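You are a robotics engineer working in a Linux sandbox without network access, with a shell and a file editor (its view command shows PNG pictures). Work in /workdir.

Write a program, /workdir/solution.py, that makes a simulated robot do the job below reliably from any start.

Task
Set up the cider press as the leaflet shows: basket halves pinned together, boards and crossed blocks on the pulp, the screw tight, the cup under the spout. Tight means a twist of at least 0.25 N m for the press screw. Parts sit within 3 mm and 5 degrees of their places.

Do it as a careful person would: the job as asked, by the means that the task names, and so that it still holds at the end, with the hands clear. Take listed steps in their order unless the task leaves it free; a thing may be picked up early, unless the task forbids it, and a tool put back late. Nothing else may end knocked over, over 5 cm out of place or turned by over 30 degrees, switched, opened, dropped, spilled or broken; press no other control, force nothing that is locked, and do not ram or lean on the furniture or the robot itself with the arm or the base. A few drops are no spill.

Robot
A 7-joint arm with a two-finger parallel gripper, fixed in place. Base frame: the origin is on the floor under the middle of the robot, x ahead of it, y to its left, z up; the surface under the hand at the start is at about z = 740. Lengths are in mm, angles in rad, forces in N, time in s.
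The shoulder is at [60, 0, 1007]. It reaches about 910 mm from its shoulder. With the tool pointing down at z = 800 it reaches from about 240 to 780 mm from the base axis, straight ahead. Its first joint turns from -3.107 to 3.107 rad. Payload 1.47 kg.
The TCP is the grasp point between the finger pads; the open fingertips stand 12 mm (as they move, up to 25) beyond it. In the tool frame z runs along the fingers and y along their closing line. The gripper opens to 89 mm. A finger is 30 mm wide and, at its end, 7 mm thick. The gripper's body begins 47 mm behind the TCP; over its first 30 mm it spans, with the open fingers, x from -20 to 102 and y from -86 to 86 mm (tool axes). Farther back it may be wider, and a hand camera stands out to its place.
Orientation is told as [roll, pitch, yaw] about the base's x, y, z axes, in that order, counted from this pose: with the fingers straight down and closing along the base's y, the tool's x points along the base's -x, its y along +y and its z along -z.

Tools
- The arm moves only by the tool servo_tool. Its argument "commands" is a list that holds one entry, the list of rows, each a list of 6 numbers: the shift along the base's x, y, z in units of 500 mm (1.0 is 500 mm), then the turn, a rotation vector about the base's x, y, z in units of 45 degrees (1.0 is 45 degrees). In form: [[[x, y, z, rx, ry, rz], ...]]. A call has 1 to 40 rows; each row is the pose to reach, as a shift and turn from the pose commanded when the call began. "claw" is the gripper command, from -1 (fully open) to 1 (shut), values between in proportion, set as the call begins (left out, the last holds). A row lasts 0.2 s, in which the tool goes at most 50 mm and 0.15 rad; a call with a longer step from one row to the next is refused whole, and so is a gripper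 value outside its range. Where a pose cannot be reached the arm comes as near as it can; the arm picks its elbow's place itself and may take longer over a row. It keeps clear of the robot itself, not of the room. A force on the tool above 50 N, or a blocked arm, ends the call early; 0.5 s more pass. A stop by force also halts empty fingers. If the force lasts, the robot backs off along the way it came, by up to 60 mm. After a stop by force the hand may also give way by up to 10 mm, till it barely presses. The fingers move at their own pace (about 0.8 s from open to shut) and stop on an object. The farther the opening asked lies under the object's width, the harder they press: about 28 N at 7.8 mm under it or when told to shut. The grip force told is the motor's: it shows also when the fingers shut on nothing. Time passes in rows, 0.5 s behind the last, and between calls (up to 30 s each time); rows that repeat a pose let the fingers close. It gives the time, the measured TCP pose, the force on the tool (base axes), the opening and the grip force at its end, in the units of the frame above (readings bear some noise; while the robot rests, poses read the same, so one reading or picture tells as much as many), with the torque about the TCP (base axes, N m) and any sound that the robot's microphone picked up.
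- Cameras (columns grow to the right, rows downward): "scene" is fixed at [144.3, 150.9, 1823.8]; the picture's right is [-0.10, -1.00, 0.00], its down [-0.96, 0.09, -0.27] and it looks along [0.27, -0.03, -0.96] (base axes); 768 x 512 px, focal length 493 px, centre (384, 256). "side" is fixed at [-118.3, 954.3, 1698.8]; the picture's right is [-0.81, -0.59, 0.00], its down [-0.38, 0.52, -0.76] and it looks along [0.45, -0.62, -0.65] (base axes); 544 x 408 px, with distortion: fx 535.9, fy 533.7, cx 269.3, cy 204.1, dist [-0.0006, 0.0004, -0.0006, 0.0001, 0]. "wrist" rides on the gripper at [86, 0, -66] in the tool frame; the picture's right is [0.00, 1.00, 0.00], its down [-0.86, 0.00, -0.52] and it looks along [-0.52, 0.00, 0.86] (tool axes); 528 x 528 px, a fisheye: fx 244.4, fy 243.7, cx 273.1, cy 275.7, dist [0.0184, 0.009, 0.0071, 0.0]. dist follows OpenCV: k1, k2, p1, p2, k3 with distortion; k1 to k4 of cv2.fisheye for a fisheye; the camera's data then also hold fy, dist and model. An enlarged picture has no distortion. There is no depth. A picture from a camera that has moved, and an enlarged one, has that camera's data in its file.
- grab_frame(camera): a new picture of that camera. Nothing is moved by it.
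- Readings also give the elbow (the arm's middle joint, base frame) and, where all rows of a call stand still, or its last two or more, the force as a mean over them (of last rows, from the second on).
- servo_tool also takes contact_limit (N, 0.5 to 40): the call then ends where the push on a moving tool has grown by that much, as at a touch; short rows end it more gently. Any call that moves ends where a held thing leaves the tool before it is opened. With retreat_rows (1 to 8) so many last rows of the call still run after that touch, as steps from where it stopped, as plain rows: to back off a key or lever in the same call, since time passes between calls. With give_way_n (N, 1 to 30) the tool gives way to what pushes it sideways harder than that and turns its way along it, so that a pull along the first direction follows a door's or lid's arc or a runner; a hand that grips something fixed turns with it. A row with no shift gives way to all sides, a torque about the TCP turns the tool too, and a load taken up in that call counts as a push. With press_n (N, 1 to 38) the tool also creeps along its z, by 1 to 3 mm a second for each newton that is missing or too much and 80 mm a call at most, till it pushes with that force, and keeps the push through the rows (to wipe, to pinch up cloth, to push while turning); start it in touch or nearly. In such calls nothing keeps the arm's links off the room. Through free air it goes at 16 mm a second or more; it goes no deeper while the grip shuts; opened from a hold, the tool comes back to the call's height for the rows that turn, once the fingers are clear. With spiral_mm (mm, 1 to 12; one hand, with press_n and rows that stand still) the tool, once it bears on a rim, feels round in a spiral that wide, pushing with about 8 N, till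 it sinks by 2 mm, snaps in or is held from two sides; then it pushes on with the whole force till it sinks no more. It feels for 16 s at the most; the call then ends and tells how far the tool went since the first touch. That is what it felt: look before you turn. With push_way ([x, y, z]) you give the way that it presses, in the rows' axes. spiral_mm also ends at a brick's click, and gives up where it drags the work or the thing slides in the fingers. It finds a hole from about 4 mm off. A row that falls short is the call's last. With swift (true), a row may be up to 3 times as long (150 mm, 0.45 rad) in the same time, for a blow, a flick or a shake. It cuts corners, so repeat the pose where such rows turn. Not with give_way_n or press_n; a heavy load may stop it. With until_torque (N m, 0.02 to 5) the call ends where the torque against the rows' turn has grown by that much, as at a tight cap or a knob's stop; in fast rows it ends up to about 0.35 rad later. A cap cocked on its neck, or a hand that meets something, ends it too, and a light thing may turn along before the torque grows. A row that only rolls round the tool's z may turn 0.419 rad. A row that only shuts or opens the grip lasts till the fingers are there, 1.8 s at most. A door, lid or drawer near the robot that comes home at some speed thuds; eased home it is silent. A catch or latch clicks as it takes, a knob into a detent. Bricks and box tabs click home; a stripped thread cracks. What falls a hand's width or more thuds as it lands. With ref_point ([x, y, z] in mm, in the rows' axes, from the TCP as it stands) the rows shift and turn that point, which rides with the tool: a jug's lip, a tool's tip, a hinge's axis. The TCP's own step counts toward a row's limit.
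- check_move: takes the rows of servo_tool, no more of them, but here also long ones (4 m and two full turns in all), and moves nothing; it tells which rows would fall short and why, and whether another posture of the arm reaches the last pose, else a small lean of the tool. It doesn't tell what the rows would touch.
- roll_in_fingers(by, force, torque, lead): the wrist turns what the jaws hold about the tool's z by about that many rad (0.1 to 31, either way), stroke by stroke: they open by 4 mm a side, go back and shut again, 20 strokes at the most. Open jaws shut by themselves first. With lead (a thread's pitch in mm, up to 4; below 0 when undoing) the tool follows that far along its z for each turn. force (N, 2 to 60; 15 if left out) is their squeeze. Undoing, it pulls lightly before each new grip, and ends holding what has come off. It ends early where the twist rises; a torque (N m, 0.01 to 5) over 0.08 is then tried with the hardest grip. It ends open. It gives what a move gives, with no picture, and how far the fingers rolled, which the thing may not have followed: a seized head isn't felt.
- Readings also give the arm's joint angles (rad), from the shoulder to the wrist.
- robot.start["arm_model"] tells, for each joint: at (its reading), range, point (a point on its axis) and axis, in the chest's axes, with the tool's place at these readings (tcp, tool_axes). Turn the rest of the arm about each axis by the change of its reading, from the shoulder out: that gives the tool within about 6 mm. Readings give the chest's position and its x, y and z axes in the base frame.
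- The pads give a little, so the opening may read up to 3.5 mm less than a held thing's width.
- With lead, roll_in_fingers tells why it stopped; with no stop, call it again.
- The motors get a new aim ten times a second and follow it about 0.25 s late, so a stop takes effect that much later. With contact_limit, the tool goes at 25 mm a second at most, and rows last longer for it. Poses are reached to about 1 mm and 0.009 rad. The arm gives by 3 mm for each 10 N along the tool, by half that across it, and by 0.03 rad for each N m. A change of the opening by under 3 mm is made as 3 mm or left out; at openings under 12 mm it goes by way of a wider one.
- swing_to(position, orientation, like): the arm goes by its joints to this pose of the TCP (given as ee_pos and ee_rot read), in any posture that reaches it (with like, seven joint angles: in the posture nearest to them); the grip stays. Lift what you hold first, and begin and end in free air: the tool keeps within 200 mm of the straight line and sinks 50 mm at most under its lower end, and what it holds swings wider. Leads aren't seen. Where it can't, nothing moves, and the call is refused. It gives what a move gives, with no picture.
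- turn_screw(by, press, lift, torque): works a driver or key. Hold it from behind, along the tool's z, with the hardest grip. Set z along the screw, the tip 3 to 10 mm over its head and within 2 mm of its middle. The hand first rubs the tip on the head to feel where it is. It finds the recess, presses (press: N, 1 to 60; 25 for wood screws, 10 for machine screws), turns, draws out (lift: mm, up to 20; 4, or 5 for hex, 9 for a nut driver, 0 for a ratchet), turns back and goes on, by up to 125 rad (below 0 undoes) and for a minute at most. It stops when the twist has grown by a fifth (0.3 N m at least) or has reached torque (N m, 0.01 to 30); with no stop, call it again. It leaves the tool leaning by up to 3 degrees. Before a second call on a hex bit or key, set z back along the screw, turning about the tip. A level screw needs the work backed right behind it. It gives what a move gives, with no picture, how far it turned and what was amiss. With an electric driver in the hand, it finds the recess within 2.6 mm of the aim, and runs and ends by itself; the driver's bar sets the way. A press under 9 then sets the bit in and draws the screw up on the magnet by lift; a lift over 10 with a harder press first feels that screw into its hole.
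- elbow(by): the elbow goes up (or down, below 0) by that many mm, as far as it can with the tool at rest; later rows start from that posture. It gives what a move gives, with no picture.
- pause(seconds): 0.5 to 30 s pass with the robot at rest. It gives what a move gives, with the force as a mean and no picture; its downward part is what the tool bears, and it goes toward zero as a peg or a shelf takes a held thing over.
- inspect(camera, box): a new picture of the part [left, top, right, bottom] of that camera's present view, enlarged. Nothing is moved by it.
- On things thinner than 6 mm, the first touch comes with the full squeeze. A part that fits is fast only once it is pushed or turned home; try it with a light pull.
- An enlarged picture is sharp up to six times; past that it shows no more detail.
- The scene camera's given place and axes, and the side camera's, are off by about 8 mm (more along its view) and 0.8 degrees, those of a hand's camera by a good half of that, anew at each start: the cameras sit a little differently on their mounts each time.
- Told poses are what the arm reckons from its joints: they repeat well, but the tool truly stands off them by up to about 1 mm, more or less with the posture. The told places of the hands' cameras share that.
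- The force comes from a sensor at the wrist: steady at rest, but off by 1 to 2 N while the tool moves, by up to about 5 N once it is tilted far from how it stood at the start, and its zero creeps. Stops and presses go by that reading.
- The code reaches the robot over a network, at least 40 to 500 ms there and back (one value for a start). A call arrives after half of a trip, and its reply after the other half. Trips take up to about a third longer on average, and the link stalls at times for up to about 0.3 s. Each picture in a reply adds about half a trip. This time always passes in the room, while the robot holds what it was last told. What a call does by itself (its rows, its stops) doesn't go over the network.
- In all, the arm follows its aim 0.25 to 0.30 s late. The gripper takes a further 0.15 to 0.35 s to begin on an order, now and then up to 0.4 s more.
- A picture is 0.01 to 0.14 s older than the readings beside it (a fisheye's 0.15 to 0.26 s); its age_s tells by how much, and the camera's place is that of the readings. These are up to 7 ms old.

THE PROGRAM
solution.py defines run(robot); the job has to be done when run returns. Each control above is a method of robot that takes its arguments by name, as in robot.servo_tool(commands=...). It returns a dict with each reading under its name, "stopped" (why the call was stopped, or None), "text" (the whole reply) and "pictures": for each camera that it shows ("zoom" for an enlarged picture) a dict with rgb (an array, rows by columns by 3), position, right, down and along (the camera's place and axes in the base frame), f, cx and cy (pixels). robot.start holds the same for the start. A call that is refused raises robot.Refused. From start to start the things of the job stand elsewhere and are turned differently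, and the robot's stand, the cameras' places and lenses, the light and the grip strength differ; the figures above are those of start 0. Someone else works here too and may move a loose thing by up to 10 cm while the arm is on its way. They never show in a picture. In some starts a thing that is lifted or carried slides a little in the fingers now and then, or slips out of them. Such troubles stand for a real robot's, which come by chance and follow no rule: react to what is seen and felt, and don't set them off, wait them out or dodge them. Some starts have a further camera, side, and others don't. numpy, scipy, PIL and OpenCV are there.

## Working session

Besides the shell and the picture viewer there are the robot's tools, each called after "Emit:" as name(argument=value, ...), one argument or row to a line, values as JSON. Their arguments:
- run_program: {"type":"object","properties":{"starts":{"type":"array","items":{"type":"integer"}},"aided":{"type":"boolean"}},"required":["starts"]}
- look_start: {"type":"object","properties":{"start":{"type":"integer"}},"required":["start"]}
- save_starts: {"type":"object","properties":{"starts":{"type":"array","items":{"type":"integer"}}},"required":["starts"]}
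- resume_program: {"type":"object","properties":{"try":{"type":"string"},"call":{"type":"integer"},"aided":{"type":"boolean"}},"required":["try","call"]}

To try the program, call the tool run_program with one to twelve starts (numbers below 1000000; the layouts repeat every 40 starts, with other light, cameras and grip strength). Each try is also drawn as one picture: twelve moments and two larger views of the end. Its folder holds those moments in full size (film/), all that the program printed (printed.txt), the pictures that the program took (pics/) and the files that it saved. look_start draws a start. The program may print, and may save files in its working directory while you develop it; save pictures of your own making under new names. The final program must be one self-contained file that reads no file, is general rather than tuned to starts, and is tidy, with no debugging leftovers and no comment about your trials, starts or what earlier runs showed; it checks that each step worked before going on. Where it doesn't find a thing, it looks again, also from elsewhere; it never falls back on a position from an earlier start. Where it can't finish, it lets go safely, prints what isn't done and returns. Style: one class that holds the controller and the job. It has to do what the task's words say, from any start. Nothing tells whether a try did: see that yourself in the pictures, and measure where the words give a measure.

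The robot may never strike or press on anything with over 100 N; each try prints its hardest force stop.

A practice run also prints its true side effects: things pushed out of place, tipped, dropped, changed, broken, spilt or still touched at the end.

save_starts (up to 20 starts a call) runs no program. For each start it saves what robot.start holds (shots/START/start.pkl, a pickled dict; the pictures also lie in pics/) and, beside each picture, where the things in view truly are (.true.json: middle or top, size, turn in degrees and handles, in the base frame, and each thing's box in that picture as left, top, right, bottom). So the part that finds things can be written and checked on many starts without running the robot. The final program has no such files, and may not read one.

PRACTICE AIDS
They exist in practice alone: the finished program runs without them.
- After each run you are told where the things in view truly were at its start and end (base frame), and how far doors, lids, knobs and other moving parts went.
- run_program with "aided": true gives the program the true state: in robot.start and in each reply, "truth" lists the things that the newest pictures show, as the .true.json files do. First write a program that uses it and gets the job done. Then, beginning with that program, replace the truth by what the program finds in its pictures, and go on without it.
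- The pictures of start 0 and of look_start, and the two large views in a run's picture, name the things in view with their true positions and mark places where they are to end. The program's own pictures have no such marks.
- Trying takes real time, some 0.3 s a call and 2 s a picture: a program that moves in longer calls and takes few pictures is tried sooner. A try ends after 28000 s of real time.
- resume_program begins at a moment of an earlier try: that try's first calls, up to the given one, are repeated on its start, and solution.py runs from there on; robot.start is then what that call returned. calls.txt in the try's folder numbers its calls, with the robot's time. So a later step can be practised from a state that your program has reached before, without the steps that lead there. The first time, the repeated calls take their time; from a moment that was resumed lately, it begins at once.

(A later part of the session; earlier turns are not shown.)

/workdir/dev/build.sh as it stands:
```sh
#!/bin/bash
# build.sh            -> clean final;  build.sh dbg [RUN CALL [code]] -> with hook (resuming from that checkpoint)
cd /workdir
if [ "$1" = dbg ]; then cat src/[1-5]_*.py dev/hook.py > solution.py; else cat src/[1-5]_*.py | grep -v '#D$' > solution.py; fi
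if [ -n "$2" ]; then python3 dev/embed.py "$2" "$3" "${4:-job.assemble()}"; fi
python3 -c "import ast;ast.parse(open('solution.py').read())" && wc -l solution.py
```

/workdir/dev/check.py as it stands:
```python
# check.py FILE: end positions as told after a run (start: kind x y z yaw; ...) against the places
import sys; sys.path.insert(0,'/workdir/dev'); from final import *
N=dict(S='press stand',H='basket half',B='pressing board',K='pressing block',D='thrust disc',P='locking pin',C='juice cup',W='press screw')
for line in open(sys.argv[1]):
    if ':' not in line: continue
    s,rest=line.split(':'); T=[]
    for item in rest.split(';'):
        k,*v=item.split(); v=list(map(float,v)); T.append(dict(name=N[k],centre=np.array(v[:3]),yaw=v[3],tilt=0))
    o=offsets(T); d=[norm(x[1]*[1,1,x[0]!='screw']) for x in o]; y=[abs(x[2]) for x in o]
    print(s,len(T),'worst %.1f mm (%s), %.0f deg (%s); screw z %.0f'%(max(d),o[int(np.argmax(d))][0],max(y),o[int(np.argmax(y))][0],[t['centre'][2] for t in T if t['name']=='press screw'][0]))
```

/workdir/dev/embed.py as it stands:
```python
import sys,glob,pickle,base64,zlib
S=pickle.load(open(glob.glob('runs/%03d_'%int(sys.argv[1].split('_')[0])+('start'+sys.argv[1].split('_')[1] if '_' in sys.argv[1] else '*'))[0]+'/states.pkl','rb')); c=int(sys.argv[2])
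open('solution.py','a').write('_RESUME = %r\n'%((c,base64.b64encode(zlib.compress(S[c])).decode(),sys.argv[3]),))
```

Emit:
run_program(
  starts=[255,258,225,226,227,228,229,230,231,232,234,239],
)

```text
start 255: the program ran to its end; ended at 1112 s after 505 calls; force stops 0; side effects: none; picture: runs/042_start255/film.png
truly, at the start (base frame, mm): press stand middle [369.0, 443.0, 824.0], turned -45.0 degrees; basket half middle [295.0, 730.0, 795.0], turned -51.0 degrees; pressing board middle [128.0, 676.0, 753.0], turned -43.0 degrees; basket half middle [591.0, 322.0, 795.0], turned -48.0 degrees; pressing board middle [615.0, 496.0, 753.0], turned 118.0 degrees; pressing block middle [155.0, 476.0, 750.0], turned 69.0 degrees; pressing block middle [23.0, 641.0, 750.0], turned -35.0 degrees; pressing block middle [34.0, 506.0, 750.0], turned -60.0 degrees; pressing block middle [250.0, 288.0, 750.0], turned -135.0 degrees; thrust disc middle [462.0, 266.0, 749.0], turned 16.0 degrees; locking pin middle [408.0, 159.0, 782.0], turned -47.0 degrees; locking pin middle [446.0, 119.0, 782.0], turned -47.0 degrees; juice cup middle [196.0, 542.0, 766.0], turned -54.0 degrees; press screw middle [592.0, 142.0, 758.0], turned 5.0 degrees; pin rack middle [453.0, 111.0, 760.0], turned -47.0 degrees
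truly, at the end (base frame, mm): press stand middle [370.0, 443.0, 824.0], turned -45.0 degrees; basket half middle [418.0, 492.0, 879.0], turned -44.0 degrees; pressing board middle [369.0, 442.0, 912.0], turned 136.0 degrees; basket half middle [365.0, 437.0, 879.0], turned 135.0 degrees; pressing board middle [413.0, 487.0, 912.0], turned -44.0 degrees; pressing block middle [411.0, 483.0, 955.0], turned -134.0 degrees; pressing block middle [374.0, 482.0, 935.0], turned -44.0 degrees; pressing block middle [410.0, 446.0, 935.0], turned 135.0 degrees; pressing block middle [374.0, 446.0, 955.0], turned 46.0 degrees; thrust disc middle [391.0, 465.0, 974.0], turned 61.0 degrees; locking pin middle [450.0, 407.0, 924.0], turned -44.0 degrees; locking pin middle [333.0, 523.0, 924.0], turned -44.0 degrees; juice cup middle [296.0, 369.0, 782.0], turned -70.0 degrees; press screw middle [391.0, 465.0, 950.0], turned 133.0 degrees
The cider press is set up.

start 258: the program ran to its end; ended at 1085 s after 485 calls; force stops 0; side effects: none; picture: runs/042_start258/film.png
truly, at the start (base frame, mm): press stand middle [578.0, 183.0, 824.0], turned -89.0 degrees; basket half middle [653.0, 470.0, 795.0], turned -90.0 degrees; pressing board middle [551.0, 543.0, 753.0], turned 93.0 degrees; basket half middle [720.0, -40.0, 795.0], turned 31.0 degrees; pressing board middle [633.0, -206.0, 753.0], turned 170.0 degrees; pressing block middle [412.0, 370.0, 750.0], turned -47.0 degrees; pressing block middle [724.0, 378.0, 750.0], turned 168.0 degrees; pressing block middle [402.0, 547.0, 750.0], turned -82.0 degrees; pressing block middle [447.0, 472.0, 750.0], turned -146.0 degrees; thrust disc middle [510.0, -35.0, 749.0], turned -72.0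 degrees; locking pin middle [374.0, 16.0, 782.0], turned -90.0 degrees; locking pin middle [374.0, -39.0, 782.0], turned -90.0 degrees; juice cup middle [355.0, 265.0, 766.0], turned 148.0 degrees; press screw middle [383.0, -215.0, 758.0], turned -89.0 degrees; pin rack middle [374.0, -49.0, 760.0], turned -90.0 degrees
truly, at the end (base frame, mm): press stand middle [577.0, 183.0, 824.0], turned -89.0 degrees; basket half middle [645.0, 184.0, 879.0], turned -89.0 degrees; pressing board middle [639.0, 184.0, 912.0], turned -89.0 degrees; basket half middle [570.0, 184.0, 879.0], turned 91.0 degrees; pressing board middle [576.0, 183.0, 912.0], turned 91.0 degrees; pressing block middle [608.0, 158.0, 935.0], turned -89.0 degrees; pressing block middle [581.0, 183.0, 955.0], turned 1.0 degrees; pressing block middle [632.0, 184.0, 955.0], turned -179.0 degrees; pressing block middle [606.0, 210.0, 935.0], turned 92.0 degrees; thrust disc middle [607.0, 184.0, 974.0], turned -131.0 degrees; locking pin middle [605.0, 267.0, 924.0], turned -89.0 degrees; locking pin middle [608.0, 101.0, 924.0], turned -88.0 degrees; juice cup middle [472.0, 181.0, 782.0], turned 149.0 degrees; press screw middle [607.0, 184.0, 950.0], turned 46.0 degrees; pin rack middle [374.0, -49.0, 760.0], turned -90.0 degrees
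The cider press is set up.

start 225: the program ran to its end; ended at 976 s after 456 calls; force stops 0; side effects: none; picture: runs/042_start225/film.png
truly, at the start (base frame, mm): press stand middle [536.0, 196.0, 824.0], turned -85.0 degrees; basket half middle [574.0, 518.0, 795.0], turned -92.0 degrees; pressing board middle [446.0, 496.0, 753.0], turned -172.0 degrees; basket half middle [830.0, -25.0, 795.0], turned 55.0 degrees; pressing board middle [570.0, -89.0, 753.0], turned -92.0 degrees; pressing block middle [325.0, 199.0, 750.0], turned 54.0 degrees; pressing block middle [395.0, 426.0, 750.0], turned -92.0 degrees; pressing block middle [520.0, 397.0, 750.0], turned 94.0 degrees; pressing block middle [358.0, 583.0, 750.0], turned 99.0 degrees; thrust disc middle [475.0, -30.0, 749.0], turned -87.0 degrees; locking pin middle [363.0, -1.0, 782.0], turned -103.0 degrees; locking pin middle [350.0, -54.0, 782.0], turned -103.0 degrees; juice cup middle [331.0, 340.0, 766.0], turned -55.0 degrees; press screw middle [334.0, -122.0, 801.0], turned -103.0 degrees
truly, at the end (base frame, mm): press stand middle [536.0, 196.0, 824.0], turned -85.0 degrees; basket half middle [604.0, 203.0, 879.0], turned -85.0 degrees; pressing board middle [535.0, 195.0, 912.0], turned 95.0 degrees; basket half middle [529.0, 196.0, 879.0], turned 95.0 degrees; pressing board middle [598.0, 201.0, 912.0], turned -85.0 degrees; pressing block middle [592.0, 200.0, 955.0], turned -175.0 degrees; pressing block middle [569.0, 173.0, 935.0], turned 95.0 degrees; pressing block middle [540.0, 196.0, 955.0], turned 5.0 degrees; pressing block middle [564.0, 224.0, 935.0], turned 95.0 degrees; thrust disc middle [566.0, 199.0, 974.0], turned 98.0 degrees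; locking pin middle [574.0, 116.0, 924.0], turned -84.0 degrees; locking pin middle [559.0, 282.0, 924.0], turned -85.0 degrees; juice cup middle [432.0, 186.0, 782.0], turned -50.0 degrees; press screw middle [566.0, 199.0, 950.0], turned -140.0 degrees; pin rack middle [348.0, -64.0, 760.0], turned -103.0 degrees
The cider press is set up.

start 226: the program ran to its end; ended at 1122 s after 515 calls; force stops 0; side effects: none; picture: runs/042_start226/film.png
truly, at the start (base frame, mm): press stand middle [483.0, 86.0, 824.0], turned -92.0 degrees; basket half middle [584.0, 408.0, 795.0], turned -94.0 degrees; pressing board middle [462.0, 436.0, 753.0], turned 103.0 degrees; basket half middle [696.0, -176.0, 795.0], turned -104.0 degrees; pressing board middle [501.0, -278.0, 753.0], turned 88.0 degrees; pressing block middle [362.0, 303.0, 750.0], turned 36.0 degrees; pressing block middle [271.0, 230.0, 750.0], turned 146.0 degrees; pressing block middle [373.0, 428.0, 750.0], turned 28.0 degrees; pressing block middle [268.0, 315.0, 750.0], turned 76.0 degrees; thrust disc middle [408.0, -127.0, 749.0], turned -75.0 degrees; locking pin middle [287.0, -77.0, 782.0], turned -89.0 degrees; locking pin middle [288.0, -132.0, 782.0], turned -89.0 degrees; juice cup middle [456.0, 302.0, 766.0], turned 85.0 degrees; press screw middle [303.0, -325.0, 757.0], turned -92.0 degrees; pin rack middle [288.0, -142.0, 760.0], turned -89.0 degrees
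truly, at the end (base frame, mm): press stand middle [484.0, 86.0, 824.0], turned -92.0 degrees; basket half middle [477.0, 86.0, 879.0], turned 88.0 degrees; pressing board middle [484.0, 86.0, 912.0], turned 88.0 degrees; basket half middle [551.0, 83.0, 879.0], turned -92.0 degrees; pressing board middle [547.0, 83.0, 912.0], turned -92.0 degrees; pressing block middle [489.0, 85.0, 955.0], turned 178.0 degrees; pressing block middle [513.0, 58.0, 935.0], turned 87.0 degrees; pressing block middle [516.0, 111.0, 935.0], turned -92.0 degrees; pressing block middle [541.0, 84.0, 955.0], turned -3.0 degrees; thrust disc middle [514.0, 84.0, 974.0], turned 72.0 degrees; locking pin middle [511.0, 2.0, 924.0], turned -93.0 degrees; locking pin middle [518.0, 167.0, 924.0], turned -91.0 degrees; juice cup middle [379.0, 91.0, 782.0], turned -9.0 degrees; press screw middle [514.0, 84.0, 950.0], turned -84.0 degrees; leaflet middle [758.0, 197.0, 873.0], turned -95.0 degrees; pin rack middle [288.0, -142.0, 760.0], turned -89.0 degrees
The cider press is set up.

start 227: the program ran to its end; ended at 1339 s after 568 calls; force stops 0; side effects: none; picture: runs/042_start227/film.png
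truly, at the start (base frame, mm): press stand middle [470.0, 531.0, 824.0], turned -42.0 degrees; basket half middle [318.0, 787.0, 795.0], turned 105.0 degrees; pressing board middle [165.0, 684.0, 753.0], turned 115.0 degrees; basket half middle [689.0, 457.0, 795.0], turned -122.0 degrees; pressing board middle [712.0, 252.0, 753.0], turned 76.0 degrees; pressing block middle [312.0, 396.0, 750.0], turned 78.0 degrees; pressing block middle [247.0, 484.0, 750.0], turned -161.0 degrees; pressing block middle [164.0, 559.0, 750.0], turned 32.0 degrees; pressing block middle [65.0, 629.0, 750.0], turned 7.0 degrees; thrust disc middle [574.0, 306.0, 749.0], turned -32.0 degrees; locking pin middle [415.0, 278.0, 782.0], turned -46.0 degrees; locking pin middle [453.0, 238.0, 782.0], turned -46.0 degrees; juice cup middle [272.0, 577.0, 766.0], turned 71.0 degrees; press screw middle [593.0, 117.0, 758.0], turned 108.0 degrees; pin rack middle [460.0, 231.0, 760.0], turned -46.0 degrees
truly, at the end (base frame, mm): press stand middle [475.0, 450.0, 824.0], turned -45.0 degrees; basket half middle [469.0, 445.0, 879.0], turned 134.0 degrees; pressing board middle [474.0, 448.0, 912.0], turned 135.0 degrees; basket half middle [523.0, 498.0, 879.0], turned -45.0 degrees; pressing board middle [518.0, 492.0, 912.0], turned -45.0 degrees; pressing block middle [515.0, 489.0, 955.0], turned -135.0 degrees; pressing block middle [478.0, 489.0, 935.0], turned 135.0 degrees; pressing block middle [478.0, 452.0, 955.0], turned -135.0 degrees; pressing block middle [514.0, 452.0, 935.0], turned -45.0 degrees; thrust disc middle [497.0, 472.0, 974.0], turned -20.0 degrees; locking pin middle [555.0, 411.0, 924.0], turned -45.0 degrees; locking pin middle [438.0, 531.0, 924.0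], turned -45.0 degrees; juice cup middle [401.0, 375.0, 782.0], turned -33.0 degrees; press screw middle [496.0, 471.0, 950.0], turned 46.0 degrees; pin rack middle [456.0, 225.0, 760.0], turned -41.0 degrees
The cider press is set up.

start 228: the program ran to its end; ended at 1081 s after 464 calls; force stops 0; side effects: none; picture: runs/042_start228/film.png
truly, at the start (base frame, mm): press stand middle [280.0, 570.0, 824.0], turned -41.0 degrees; basket half middle [195.0, 730.0, 795.0], turned 45.0 degrees; pressing board middle [55.0, 789.0, 753.0], turned -40.0 degrees; basket half middle [547.0, 486.0, 795.0], turned -179.0 degrees; pressing board middle [452.0, 292.0, 753.0], turned 85.0 degrees; pressing block middle [-150.0, 625.0, 750.0], turned -128.0 degrees; pressing block middle [161.0, 423.0, 750.0], turned -140.0 degrees; pressing block middle [-115.0, 709.0, 750.0], turned 141.0 degrees; pressing block middle [28.0, 658.0, 750.0], turned -10.0 degrees; thrust disc middle [379.0, 395.0, 749.0], turned -36.0 degrees; locking pin middle [248.0, 298.0, 782.0], turned -40.0 degrees; locking pin middle [290.0, 262.0, 782.0], turned -40.0 degrees; juice cup middle [60.0, 499.0, 766.0], turned 175.0 degrees; press screw middle [344.0, 217.0, 801.0], turned -40.0 degrees; pin rack middle [298.0, 256.0, 760.0], turned -40.0 degrees
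truly, at the end (base frame, mm): press stand middle [280.0, 569.0, 824.0], turned -41.0 degrees; basket half middle [275.0, 564.0, 879.0], turned 139.0 degrees; pressing board middle [319.0, 616.0, 912.0], turned -40.0 degrees; basket half middle [324.0, 621.0, 879.0], turned -41.0 degrees; pressing board middle [280.0, 569.0, 912.0], turned 139.0 degrees; pressing block middle [318.0, 611.0, 955.0], turned -130.0 degrees; pressing block middle [320.0, 576.0, 935.0], turned 140.0 degrees; pressing block middle [282.0, 573.0, 955.0], turned 49.0 degrees; pressing block middle [280.0, 609.0, 935.0], turned -41.0 degrees; thrust disc middle [298.0, 592.0, 974.0], turned -106.0 degrees; locking pin middle [237.0, 646.0, 924.0], turned 140.0 degrees; locking pin middle [362.0, 538.0, 924.0], turned 140.0 degrees; juice cup middle [211.0, 490.0, 782.0], turned -15.0 degrees; press screw middle [299.0, 592.0, 950.0], turned 160.0 degrees; pin rack middle [298.0, 256.0, 760.0], turned -40.0 degrees; leaflet middle [361.0, 886.0, 873.0], turned -47.0 degrees
The cider press is set up.

start 229: the program ran to its end; ended at 1006 s after 449 calls; force stops 0; side effects: none; picture: runs/042_start229/film.png
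truly, at the start (base frame, mm): press stand middle [301.0, 513.0, 824.0], turned -45.0 degrees; basket half middle [208.0, 768.0, 795.0], turned -56.0 degrees; pressing board middle [78.0, 709.0, 753.0], turned 68.0 degrees; basket half middle [565.0, 500.0, 795.0], turned 26.0 degrees; pressing board middle [588.0, 298.0, 753.0], turned 157.0 degrees; pressing block middle [57.0, 524.0, 750.0], turned -42.0 degrees; pressing block middle [27.0, 557.0, 750.0], turned -50.0 degrees; pressing block middle [150.0, 604.0, 750.0], turned 164.0 degrees; pressing block middle [-40.0, 632.0, 750.0], turned 1.0 degrees; thrust disc middle [409.0, 320.0, 749.0], turned -47.0 degrees; locking pin middle [311.0, 236.0, 782.0], turned -39.0 degrees; locking pin middle [354.0, 202.0, 782.0], turned -39.0 degrees; juice cup middle [87.0, 456.0, 766.0], turned -32.0 degrees; press screw middle [183.0, 352.0, 758.0], turned 89.0 degrees; short green log middle [-109.0, 718.0, 750.0], turned 45.0 degrees
truly, at the end (base frame, mm): press stand middle [301.0, 512.0, 824.0], turned -45.0 degrees; basket half middle [349.0, 560.0, 879.0], turned -45.0 degrees; pressing board middle [344.0, 557.0, 912.0], turned -45.0 degrees; basket half middle [295.0, 506.0, 879.0], turned 135.0 degrees; pressing board middle [301.0, 512.0, 912.0], turned 135.0 degrees; pressing block middle [339.0, 552.0, 955.0], turned 45.0 degrees; pressing block middle [303.0, 514.0, 955.0], turned -135.0 degrees; pressing block middle [339.0, 515.0, 935.0], turned 135.0 degrees; pressing block middle [303.0, 552.0, 935.0], turned -45.0 degrees; thrust disc middle [322.0, 533.0, 974.0], turned 179.0 degrees; locking pin middle [379.0, 474.0, 924.0], turned -44.0 degrees; locking pin middle [264.0, 592.0, 924.0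], turned -45.0 degrees; juice cup middle [226.0, 438.0, 782.0], turned 134.0 degrees; press screw middle [322.0, 534.0, 950.0], turned -135.0 degrees; pin rack middle [362.0, 195.0, 760.0], turned -39.0 degrees
The cider press is set up.

start 230: the program ran to its end; ended at 961 s after 425 calls; force stops 0; side effects: none; picture: runs/042_start230/film.png
truly, at the start (base frame, mm): press stand middle [368.0, 493.0, 824.0], turned -47.0 degrees; basket half middle [223.0, 714.0, 795.0], turned -39.0 degrees; pressing board middle [54.0, 717.0, 753.0], turned 164.0 degrees; basket half middle [669.0, 493.0, 795.0], turned 30.0 degrees; pressing board middle [503.0, 227.0, 753.0], turned 153.0 degrees; pressing block middle [69.0, 515.0, 750.0], turned -42.0 degrees; pressing block middle [110.0, 481.0, 750.0], turned 116.0 degrees; pressing block middle [-46.0, 653.0, 750.0], turned -58.0 degrees; pressing block middle [8.0, 571.0, 750.0], turned 81.0 degrees; thrust disc middle [174.0, 371.0, 749.0], turned 24.0 degrees; locking pin middle [315.0, 265.0, 782.0], turned -45.0 degrees; locking pin middle [354.0, 226.0, 782.0], turned -45.0 degrees; juice cup middle [174.0, 549.0, 766.0], turned -128.0 degrees; press screw middle [432.0, 99.0, 758.0], turned -76.0 degrees
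truly, at the end (base frame, mm): press stand middle [369.0, 494.0, 824.0], turned -47.0 degrees; basket half middle [419.0, 540.0, 879.0], turned -46.0 degrees; pressing board middle [367.0, 492.0, 912.0], turned 133.0 degrees; basket half middle [364.0, 488.0, 879.0], turned 133.0 degrees; pressing board middle [413.0, 537.0, 912.0], turned -47.0 degrees; pressing block middle [372.0, 497.0, 955.0], turned 44.0 degrees; pressing block middle [410.0, 533.0, 955.0], turned -136.0 degrees; pressing block middle [373.0, 533.0, 935.0], turned -47.0 degrees; pressing block middle [409.0, 496.0, 935.0], turned -46.0 degrees; thrust disc middle [390.0, 514.0, 974.0], turned -112.0 degrees; locking pin middle [449.0, 453.0, 924.0], turned -47.0 degrees; locking pin middle [334.0, 574.0, 924.0], turned -47.0 degrees; juice cup middle [291.0, 421.0, 782.0], turned -115.0 degrees; press screw middle [390.0, 514.0, 950.0], turned 151.0 degrees; pin rack middle [361.0, 219.0, 760.0], turned -45.0 degrees
The cider press is set up.

start 231: the program ran to its end; ended at 1251 s after 633 calls; force stops 0; side effects: none; picture: runs/042_start231/film.png
truly, at the start (base frame, mm): press stand middle [475.0, 150.0, 824.0], turned -90.0 degrees; basket half middle [541.0, 389.0, 795.0], turned 79.0 degrees; pressing board middle [401.0, 476.0, 753.0], turned -59.0 degrees; basket half middle [579.0, -81.0, 795.0], turned -56.0 degrees; pressing board middle [398.0, -199.0, 753.0], turned -78.0 degrees; pressing block middle [282.0, 320.0, 750.0], turned -85.0 degrees; pressing block middle [275.0, 256.0, 750.0], turned 92.0 degrees; pressing block middle [283.0, 391.0, 750.0], turned 53.0 degrees; pressing block middle [278.0, 516.0, 750.0], turned 159.0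 degrees; thrust disc middle [408.0, -48.0, 749.0], turned -104.0 degrees; locking pin middle [278.0, 0.0, 782.0], turned -90.0 degrees; locking pin middle [278.0, -55.0, 782.0], turned -90.0 degrees; juice cup middle [417.0, 332.0, 766.0], turned 106.0 degrees; press screw middle [278.0, -125.0, 801.0], turned -90.0 degrees; pin rack middle [278.0, -65.0, 760.0], turned -90.0 degrees
truly, at the end (base frame, mm): press stand middle [474.0, 150.0, 824.0], turned -90.0 degrees; basket half middle [466.0, 150.0, 879.0], turned 90.0 degrees; pressing board middle [472.0, 150.0, 912.0], turned 90.0 degrees; basket half middle [542.0, 150.0, 879.0], turned -91.0 degrees; pressing board middle [535.0, 150.0, 912.0], turned -90.0 degrees; pressing block middle [478.0, 149.0, 955.0], turned 0.0 degrees; pressing block middle [530.0, 149.0, 955.0], turned -180.0 degrees; pressing block middle [505.0, 124.0, 935.0], turned 90.0 degrees; pressing block middle [504.0, 176.0, 935.0], turned 90.0 degrees; thrust disc middle [505.0, 150.0, 974.0], turned -14.0 degrees; locking pin middle [504.0, 232.0, 924.0], turned -90.0 degrees; locking pin middle [503.0, 67.0, 924.0], turned -90.0 degrees; juice cup middle [369.0, 149.0, 782.0], turned -72.0 degrees; press screw middle [504.0, 150.0, 950.0], turned -9.0 degrees; pin rack middle [278.0, -65.0, 760.0], turned -90.0 degrees
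The cider press is set up.

start 232: the program ran to its end; ended at 1293 s after 559 calls; force stops 0; side effects: none; picture: runs/042_start232/film.png
truly, at the start (base frame, mm): press stand middle [560.0, 123.0, 824.0], turned 90.0 degrees; basket half middle [643.0, 378.0, 795.0], turned -81.0 degrees; pressing board middle [535.0, 396.0, 753.0], turned -86.0 degrees; basket half middle [685.0, -139.0, 795.0], turned 75.0 degrees; pressing board middle [502.0, -210.0, 753.0], turned -27.0 degrees; pressing block middle [375.0, 446.0, 750.0], turned -151.0 degrees; pressing block middle [338.0, 162.0, 750.0], turned -65.0 degrees; pressing block middle [335.0, 253.0, 750.0], turned 65.0 degrees; pressing block middle [299.0, 360.0, 750.0], turned 16.0 degrees; thrust disc middle [350.0, -314.0, 749.0], turned -127.0 degrees; locking pin middle [367.0, -41.0, 782.0], turned -106.0 degrees; locking pin middle [352.0, -94.0, 782.0], turned -106.0 degrees; juice cup middle [359.0, 58.0, 766.0], turned -89.0 degrees; press screw middle [333.0, -161.0, 801.0], turned -106.0 degrees; pin rack middle [349.0, -104.0, 760.0], turned -106.0 degrees
truly, at the end (base frame, mm): press stand middle [559.0, 123.0, 824.0], turned 90.0 degrees; basket half middle [567.0, 122.0, 879.0], turned -90.0 degrees; pressing board middle [560.0, 122.0, 912.0], turned -91.0 degrees; basket half middle [491.0, 122.0, 879.0], turned 89.0 degrees; pressing board middle [497.0, 121.0, 912.0], turned 89.0 degrees; pressing block middle [528.0, 148.0, 935.0], turned -91.0 degrees; pressing block middle [554.0, 121.0, 955.0], turned -1.0 degrees; pressing block middle [502.0, 122.0, 955.0], turned 180.0 degrees; pressing block middle [529.0, 95.0, 935.0], turned -91.0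 degrees; thrust disc middle [528.0, 123.0, 974.0], turned 172.0 degrees; locking pin middle [528.0, 38.0, 924.0], turned -90.0 degrees; locking pin middle [530.0, 204.0, 924.0], turned -91.0 degrees; juice cup middle [665.0, 120.0, 782.0], turned 57.0 degrees; press screw middle [529.0, 123.0, 950.0], turned 113.0 degrees; pin rack middle [349.0, -103.0, 760.0], turned -106.0 degrees
The cider press is set up.

start 234: the program ran to its end; ended at 856 s after 419 calls; force stops 0; side effects: none; picture: runs/042_start234/film.png
truly, at the start (base frame, mm): press stand middle [301.0, 513.0, 824.0], turned -45.0 degrees; basket half middle [186.0, 760.0, 795.0], turned 114.0 degrees; pressing board middle [53.0, 716.0, 753.0], turned -47.0 degrees; basket half middle [593.0, 483.0, 795.0], turned 102.0 degrees; pressing board middle [590.0, 224.0, 753.0], turned 165.0 degrees; pressing block middle [68.0, 509.0, 750.0], turned -40.0 degrees; pressing block middle [-13.0, 561.0, 750.0], turned 62.0 degrees; pressing block middle [138.0, 618.0, 750.0], turned -44.0 degrees; pressing block middle [-59.0, 638.0, 750.0], turned -24.0 degrees; thrust disc middle [421.0, 350.0, 749.0], turned -39.0 degrees; locking pin middle [354.0, 231.0, 782.0], turned -38.0 degrees; locking pin middle [398.0, 198.0, 782.0], turned -38.0 degrees; juice cup middle [111.0, 427.0, 766.0], turned 175.0 degrees; press screw middle [223.0, 326.0, 758.0], turned -19.0 degrees; pin rack middle [406.0, 191.0, 760.0], turned -38.0 degrees
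truly, at the end (base frame, mm): press stand middle [301.0, 512.0, 824.0], turned -45.0 degrees; basket half middle [349.0, 560.0, 879.0], turned -45.0 degrees; pressing board middle [344.0, 555.0, 912.0], turned -45.0 degrees; basket half middle [295.0, 506.0, 879.0], turned 135.0 degrees; pressing board middle [300.0, 512.0, 912.0], turned 135.0 degrees; pressing block middle [304.0, 516.0, 955.0], turned -135.0 degrees; pressing block middle [341.0, 515.0, 935.0], turned -45.0 degrees; pressing block middle [340.0, 551.0, 955.0], turned -135.0 degrees; pressing block middle [304.0, 552.0, 935.0], turned -45.0 degrees; thrust disc middle [322.0, 534.0, 974.0], turned -25.0 degrees; locking pin middle [381.0, 475.0, 924.0], turned -44.0 degrees; locking pin middle [265.0, 592.0, 924.0], turned -45.0 degrees; juice cup middle [226.0, 438.0, 782.0], turned -139.0 degrees; press screw middle [322.0, 534.0, 950.0], turned 140.0 degrees
The cider press is set up.

start 239: the program ran to its end; ended at 1061 s after 445 calls; force stops 0; side effects: none; picture: runs/042_start239/film.png
truly, at the start (base frame, mm): press stand middle [472.0, 78.0, 824.0], turned -92.0 degrees; basket half middle [535.0, 301.0, 795.0], turned -86.0 degrees; pressing board middle [433.0, 423.0, 753.0], turned -75.0 degrees; basket half middle [723.0, -145.0, 795.0], turned 43.0 degrees; pressing board middle [546.0, -220.0, 753.0], turned 80.0 degrees; pressing block middle [275.0, 199.0, 750.0], turned -137.0 degrees; pressing block middle [319.0, 314.0, 750.0], turned -100.0 degrees; pressing block middle [305.0, 393.0, 750.0], turned -80.0 degrees; pressing block middle [316.0, 480.0, 750.0], turned -66.0 degrees; thrust disc middle [437.0, -139.0, 749.0], turned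 108.0 degrees; locking pin middle [303.0, -120.0, 782.0], turned -100.0 degrees; locking pin middle [294.0, -174.0, 782.0], turned -100.0 degrees; juice cup middle [406.0, 246.0, 766.0], turned 15.0 degrees; press screw middle [284.0, 65.0, 765.0], turned 13.0 degrees; pin rack middle [292.0, -184.0, 760.0], turned -100.0 degrees
truly, at the end (base frame, mm): press stand middle [472.0, 78.0, 824.0], turned -92.0 degrees; basket half middle [464.0, 79.0, 879.0], turned 88.0 degrees; pressing board middle [470.0, 78.0, 912.0], turned 87.0 degrees; basket half middle [540.0, 76.0, 879.0], turned -92.0 degrees; pressing board middle [533.0, 75.0, 912.0], turned -92.0 degrees; pressing block middle [476.0, 77.0, 955.0], turned -2.0 degrees; pressing block middle [528.0, 75.0, 955.0], turned 178.0 degrees; pressing block middle [501.0, 51.0, 935.0], turned -93.0 degrees; pressing block middle [503.0, 103.0, 935.0], turned -92.0 degrees; thrust disc middle [501.0, 77.0, 974.0], turned 73.0 degrees; locking pin middle [505.0, 159.0, 924.0], turned -92.0 degrees; locking pin middle [499.0, -5.0, 924.0], turned -92.0 degrees; juice cup middle [367.0, 83.0, 782.0], turned 100.0 degrees; press screw middle [502.0, 77.0, 950.0], turned -73.0 degrees; pin rack middle [292.0, -184.0, 760.0], turned -100.0 degrees
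The cider press is set up.
```

```bash
cd /workdir/dev; export OMP_NUM_THREADS=1; head -1 end39.txt; cat > end42.txt <<'E'
255: S 370 443 824 -45; H 418 492 879 -44; B 369 442 912 136; H 365 437 879 135; B 413 487 912 -44; K 411 483 955 -134; K 374 482 935 -44; K 410 446 935 135; K 374 446 955 46; D 391 465 974 61; P 450 407 924 -44; P 333 523 924 -44; C 296 369 782 -70; W 391 465 950 133
258: S 577 183 824 -89; H 645 184 879 -89; B 639 184 912 -89; H 570 184 879 91; B 576 183 912 91; K 608 158 935 -89; K 581 183 955 1; K 632 184 955 -179; K 606 210 935 92; D 607 184 974 -131; P 605 267 924 -89; P 608 101 924 -88; C 472 181 782 149; W 607 184 950 46
225: S 536 196 824 -85; H 604 203 879 -85; B 535 195 912 95; H 529 196 879 95; B 598 201 912 -85; K 592 200 955 -175; K 569 173 935 95; K 540 196 955 5; K 564 224 935 95; D 566 199 974 98; P 574 116 924 -84; P 559 282 924 -85; C 432 186 782 -50; W 566 199 950 -140
226: S 484 86 824 -92; H 477 86 879 88; B 484 86 912 88; H 551 83 879 -92; B 547 83 912 -92; K 489 85 955 178; K 513 58 935 87; K 516 111 935 -92; K 541 84 955 -3; D 514 84 974 72; P 511 2 924 -93; P 518 167 924 -91; C 379 91 782 -9; W 514 84 950 -84
227: S 475 450 824 -45; H 469 445 879 134; B 474 448 912 135; H 523 498 879 -45; B 518 492 912 -45; K 515 489 955 -135; K 478 489 935 135; K 478 452 955 -135; K 514 452 935 -45; D 497 472 974 -20; P 555 411 924 -45; P 438 531 924 -45; C 401 375 782 -33; W 496 471 950 46
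228: S 280 569 824 -41; H 275 564 879 139; B 319 616 912 -40; H 324 621 879 -41; B 280 569 912 139; K 318 611 955 -130; K 320 576 935 140; K 282 573 955 49; K 280 609 935 -41; D 298 592 974 -106; P 237 646 924 140; P 362 538 924 140; C 211 490 782 -15; W 299 592 950 160
229: S 301 512 824 -45; H 349 560 879 -45; B 344 557 912 -45; H 295 506 879 135; B 301 512 912 135; K 339 552 955 45; K 303 514 955 -135; K 339 515 935 135; K 303 552 935 -45; D 322 533 974 179; P 379 474 924 -44; P 264 592 924 -45; C 226 438 782 134; W 322 534 950 -135
230: S 369 494 824 -47; H 419 540 879 -46; B 367 492 912 133; H 364 488 879 133; B 413 537 912 -47; K 372 497 955 44; K 410 533 955 -136; K 373 533 935 -47; K 409 496 935 -46; D 390 514 974 -112; P 449 453 924 -47; P 334 574 924 -47; C 291 421 782 -115; W 390 514 950 151
231: S 474 150 824 -90; H 466 150 879 90; B 472 150 912 90; H 542 150 879 -91; B 535 150 912 -90; K 478 149 955 0; K 530 149 955 -180; K 505 124 935 90; K 504 176 935 90; D 505 150 974 -14; P 504 232 924 -90; P 503 67 924 -90; C 369 149 782 -72; W 504 150 950 -9
232: S 559 123 824 90; H 567 122 879 -90; B 560 122 912 -91; H 491 122 879 89; B 497 121 912 89; K 528 148 935 -91; K 554 121 955 -1; K 502 122 955 180; K 529 95 935 -91; D 528 123 974 172; P 528 38 924 -90; P 530 204 924 -91; C 665 120 782 57; W 529 123 950 113
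234: S 301 512 824 -45; H 349 560 879 -45; B 344 555 912 -45; H 295 506 879 135; B 300 512 912 135; K 304 516 955 -135; K 341 515 935 -45; K 340 551 955 -135; K 304 552 935 -45; D 322 534 974 -25; P 381 475 924 -44; P 265 592 924 -45; C 226 438 782 -139; W 322 534 950 140
239: S 472 78 824 -92; H 464 79 879 88; B 470 78 912 87; H 540 76 879 -92; B 533 75 912 -92; K 476 77 955 -2; K 528 75 955 178; K 501 51 935 -93; K 503 103 935 -92; D 501 77 974 73; P 505 159 924 -92; P 499 -5 924 -92; C 367 83 782 100; W 502 77 950 -73
E
PYTHONPATH=.:$PYTHONPATH python3 check.py end42.txt | cut -c1-150; cd ..; for d in runs/042_*; do echo $d $(grep -c SETBACK $d/dbg.txt) $(grep SETBACK $d/dbg.txt | cut -c1-70 | tr '\n' ';') $(grep "leaflet" $d/dbg.txt | tail -1 | sed 's/.*leaflet//' | cut -c1-30); done | tr -s ' '; grep -n "XXX\|FAIL\|Error" /tmp/plan.txt | cut -c1-220; wc -l /tmp/plan.txt; grep -n -i "stand\|pull\|drawn" runs/042_start227/dbg.txt | head -12 | cut -c1-160
```

```text
200: S 441 106 824 -90; H 433 107 879 89; B 503 105 912 -90; H 509 104 879 -91; B 440 106 912 89; K 496 105 955 180; K 445 106 955 180; K 472 132 935 -90; K 471 80 935 -91; D 471 106 974 66; P 470 23 924 -93; P 472 188 924 -90; C 335 107 782 -78; W 471 106 950 -86
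255 14 worst 1.5 mm (pin), 1 deg (basket half); screw z 950
258 14 worst 1.9 mm (basket half), 1 deg (pin); screw z 950
225 14 worst 1.6 mm (basket half), 1 deg (pin); screw z 950
226 14 worst 2.2 mm (board), 1 deg (pin); screw z 950
227 14 worst 1.5 mm (pin), 1 deg (basket half); screw z 950
228 14 worst 1.7 mm (disc), 1 deg (pin); screw z 950
229 14 worst 2.0 mm (pin), 1 deg (pin); screw z 950
230 14 worst 1.8 mm (cup), 1 deg (block); screw z 950
231 14 worst 1.0 mm (pin), 1 deg (basket half); screw z 950
232 14 worst 3.2 mm (cup), 1 deg (basket half); screw z 950
234 14 worst 1.5 mm (pin), 1 deg (pin); screw z 950
239 14 worst 1.3 mm (cup), 1 deg (board); screw z 950
runs/042_start225 1 70 SETBACK something has been moved near the basket half ; 0.78 [144.32 13.68 0. -
runs/042_start226 1 231 SETBACK the pin is not in its place ; 0.86 [134.1 -89.59 -0.
runs/042_start227 3 124 SETBACK the press is not where it was ;198 SETBACK something has been moved near the pin ;484 SETBACK something has been moved near the screw ; 0.88 [154.83 -13.56 0. -
runs/042_start228 1 198 SETBACK the board is not where it was ; 0.98 [151.22 -43.91 0. -
runs/042_start229 0 0.84 [166.86 16.47 0. -
runs/042_start230 0 0.91 [152.7 -3.24 0. -
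runs/042_start231 3 173 SETBACK the pin did not go down into its place ;224 SETBACK the fingers met something on their way to the pin ;372 SETBACK the board is not where it was ; 1.0 [133.49 35.53 0. -0
runs/042_start232 2 121 SETBACK the basket half is not where it was ;522 SETBACK the fingers met something on their way to the cup ; 0.91 [195.97 -65.13 0. -
runs/042_start234 0 0.93 [179.91 -25.7 0. -
runs/042_start239 0 0.99 [175.54 51.72 0. -
runs/042_start255 0 0.92 [189.74 -48.77 0. -
runs/042_start258 2 72 SETBACK the fingers met something on their way to the screw ; 74 SETBACK no free way for the arm ; 0.93 [169.96 2.45 0. -
40 /tmp/plan.txt
2:  0 stand 0.84
6:  6 stand 0.74
57:119    pull 0 0.61
64:130    pull 6 1.43
67:136    drawn [6.8 7.5 3.2] 4.4
```

```bash
cd /workdir; awk '$1>=505 || /^ *50[5-9]|^ *5[1-9][0-9]/' runs/042_start232/dbg.txt | grep -v "novel\|CHECK\|posture" | tail -32 | cut -c1-210 | tr -s ' '; echo ----; sed -n 52,72p runs/042_start227/dbg.txt | cut -c1-170 | tr -s ' '; echo ----; grep -n "" runs/042_start258/dbg.txt | awk -F: '$2+0>=60 && $2+0<=80' | cut -c1-190 | tr -s ' ' | head -14
```

```text
519 track cup 0.83 1.0 110 [-2.2 1.1 0.0 | -0.0 0.0 0.0]
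521 track cup 0.84 1.0 103 [0.1 0.2 0.0 | -0.0 0.0 -0.0]
522 stop stopped in row 5: the force on the tool changed by of 8 [-1.1 1.6 -19.9 | -0.1 -0.1 -0.1] [0.1 0.7 0.9]
522 SETBACK the fingers met something on their way to the cup 
524 missing []
525 swing [-0.6 -0.09 0.48 -0.02 0.5 0.09 -0.38] 105.05 None
527 press 0.72 258 [0.0 0.7 0.0 | -0.0 -0.0 -0.1]
528 press 0.77 252 [-0.6 0.1 -0.0 | 0.0 0.0 -0.2]
528 review block 0.0 0 [0.0 -0.0 0.0 | -0.0 0.0 0.0] @(529 96 935)
528 review block 0.0 0 [0.0 0.0 0.0 | -0.0 -0.0 -0.0] @(531 148 935)
528 review screw 0.55 95 [-0.1 0.0 0.0 | -0.0 -0.0 -0.0] @(530 124 950)
528 grip cup [-24.4 -5.8 62.9 | -30.3 17.5 117.0] 16 5.07 to [135.0 0.0 16.0 | 0.0 0.0 0.0] 
530 ELBOW 114 [-0.21 -0.54 0.79 2.68 -0.17 0.86 1.67] want [ 0.61 -0.37 0. 2.65 -0.61 1.01 2.02]
530 swing [-0.82 -0.16 0.79 0.03 0.43 -0.14 -0.35] 113.65 None
536 doubt rack 0.99 0.96 104 [0.6 -5.4 1.0 | -0.0 0.0 0.1] @(347 -104 760)
536 doubt cup 0.79 0.8 126 [2.8 -2.8 0.9 | -0.0 -0.0 -0.0] @(358 59 766)
538 track cup 0.82 1.0 108 [-0.0 0.6 0.0 | 0.0 -0.0 0.0]
540 track cup 0.87 1.0 101 [-0.3 0.1 0.0 | 0.0 -0.0 0.0]
543 track cup 0.95 0.65 172 [-0.0 -1.1 0.0 | -0.0 -0.0 0.0]
543 bias 10.4 @(360 56 766) 
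547 held 0.94 0.84 172 [0.3 0.1 -0.6 | 0.2 0.4 0.1] 10.4 
548 press 0.79 192 [-0.9 0.5 -0.0 | -0.0 0.0 0.0]
550 held 0.97 0.63 170 [-0.1 0.0 0.1 | 0.1 0.0 0.0] 10.4 
552 held 0.87 0.39 170 [-0.1 0.1 0.2 | 0.1 0.0 0.1] 10.0 
552 short 0.6 [-0.1 0.9 2.7] @(663 122 783)
556 swing [ 0.31 -0.03 -0.26 0. -0.25 0.01 0.18] 51.31 None
558 press 0.63 205 [-0.1 0.5 0.0 | -0.0 -0.0 0.0]
559 press 0.67 198 [-0.5 0.0 0.0 | 0.0 0.0 -0.2]
559 review block 0.0 0 [0.0 -0.0 0.0 | -0.0 0.0 0.0] @(529 96 935)
559 review block 0.0 0 [0.0 0.0 0.0 | -0.0 -0.0 -0.0] @(531 148 935)
559 review cup 0.87 150 [-1.8 0.1 -0.0 | 0.0 0.0 0.0] @(665 121 782)
559 END time 1291.2 real 1238 cpu 90
----
112 held 0.97 0.63 81 [-0.2 0.1 -0.2 | 0.0 0.3 0.1] 21.8 
114 held 0.98 0.86 81 [-0.1 0.0 -0.3 | 0.0 0.3 0.0] 21.8 
116 held 0.99 0.89 81 [-0.1 0.0 -0.3 | 0.0 0.3 0.0] 21.8 
116 short 0.2 [0.5 1. 1.6] @(660 340 750)
119 track block 0.99 1.0 83 [0.1 0.7 -0.0 | 0.0 -0.0 0.1]
119 pull 0 0.61
124 press 0.08 354 [-6.5 0.6 0.0 | 0.0 0.0 0.4]
124 SETBACK the press is not where it was 
126 missing []
128 press 0.07 393 [-2.6 -3.0 0.0 | 0.0 0.0 1.2]
130 press 0.94 396 [0.1 0.1 0.0 | 0.0 -0.0 0.0]
130 CHECKPOINT
130 pull 6 1.43
133 press 0.86 348 [0.3 -0.8 -0.0 | 0.0 -0.0 -0.1]
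136 stop None of 19 [3.2 4.1 -3.4 | -0.8 0.5 0.2] [6.8 7.5 3.2]
136 drawn [6.8 7.5 3.2] 4.4
138 stop None of 8 [-2.9 -7.0 4.4 | 1.3 -0.7 0.8] [-0.1 0.4 0.2]
141 press 0.91 388 [2.3 1.4 0.0 | -0.0 -0.0 -2.7]
143 press 0.93 388 [-0.0 0.0 0.0 | -0.0 -0.0 -0.0]
143 grip basket half [66.8 4.9 113.1 | -23.5 23.5 87.8] 24 1.76 to [-0.2 0.0 84.0 | 0.0 0.0 0.0] 
145 swing [-0.28 0.05 0.5 0.01 -0.52 -0.04 0.23] 49.04 None
----
24: 61 cand screw [0.84 1. 0.75 0.96 1. ] 256 @(382 -214 758)
25: 61 missing []
26: 61 CHECKPOINT
27: 61 grip screw [-17.6 -10.2 81.1 | 11.0 -41.0 28.6] 22 10.74 to [500.0 -221.4 746.1 | -68.9 45.7 55.8] 
28: 64 ELBOW 120 [ 0.35 -1.03 -0.41 2.86 -0.8 0.76 0.53] want [-0.09 -0.97 0. 2.91 -0.19 0.58 0.09]
29: 64 swing [ 0.45 -0.07 -0.41 -0.05 -0.61 0.18 0.44] 119.62 None
30: 68 doubt screw 0.82 0.92 268 [-1.3 -0.5 -0.3 | -0.4 0.6 -13.3] @(382 -214 758)
31: 68 route 8 -36
32: 69 swing [ 0.53 -0.09 -1.04 0.21 -2.21 -0.41 1.61] 96.57 None
33: 70 lifted elbow [ 0.41 0.13 -1.1 0.1 -2.99 -0.55 2.26]
34: 71 track screw 0.75 0.5 125 [1.1 2.1 0.0 | 1.0 -0.8 21.3]
35: 72 stop stopped in row 7: the force on the tool changed by of 8 [0.6 0.1 -8.3 | 0.1 0.4 -0.3] [ 1.5 0.1 -0.2]
36: 72 SETBACK the fingers met something on their way to the screw 
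37: 74 missing []
```

```bash
cd /workdir; dev/build.sh; awk 'length>120' solution.py | head; python3 /tmp/u.py; grep -c "dbg\|#D" solution.py; python3 -m py_compile solution.py && cp solution.py dev/final_v2.py; cut -c1-130 /tmp/plan.txt | tail -20 | grep "early\|PULL"
```

```text
2125 solution.py
once: ['__init__']
attrs never read: set()
best_put {'path'}
[]
0
23 early-block 0STAGE PULL bas5.6/40STAGE 30 15 10 10 0 0 0 0 15 15 0 scr5.8/90STAGE scr1.9/60 0 t43
27 early-block blo3.8/0STAGE early-block blo4.4/15STAGE PULL 30 15 20 0 0 0 0 0 15 15 0 scr5.2/90STAGE scr1.7/50 0 t46
28 early-block blo14.0/15STAGE 15 15 10 0 boa4.3/30 0 0 0 blo7.6/15 blo4.8/45 0 scr2.0/15 15 t11
39 early-screw scr9.8/87STAGE 0 0 0 0 0 0 0 0 15 15 0 scr2.6/60 0 t29
```

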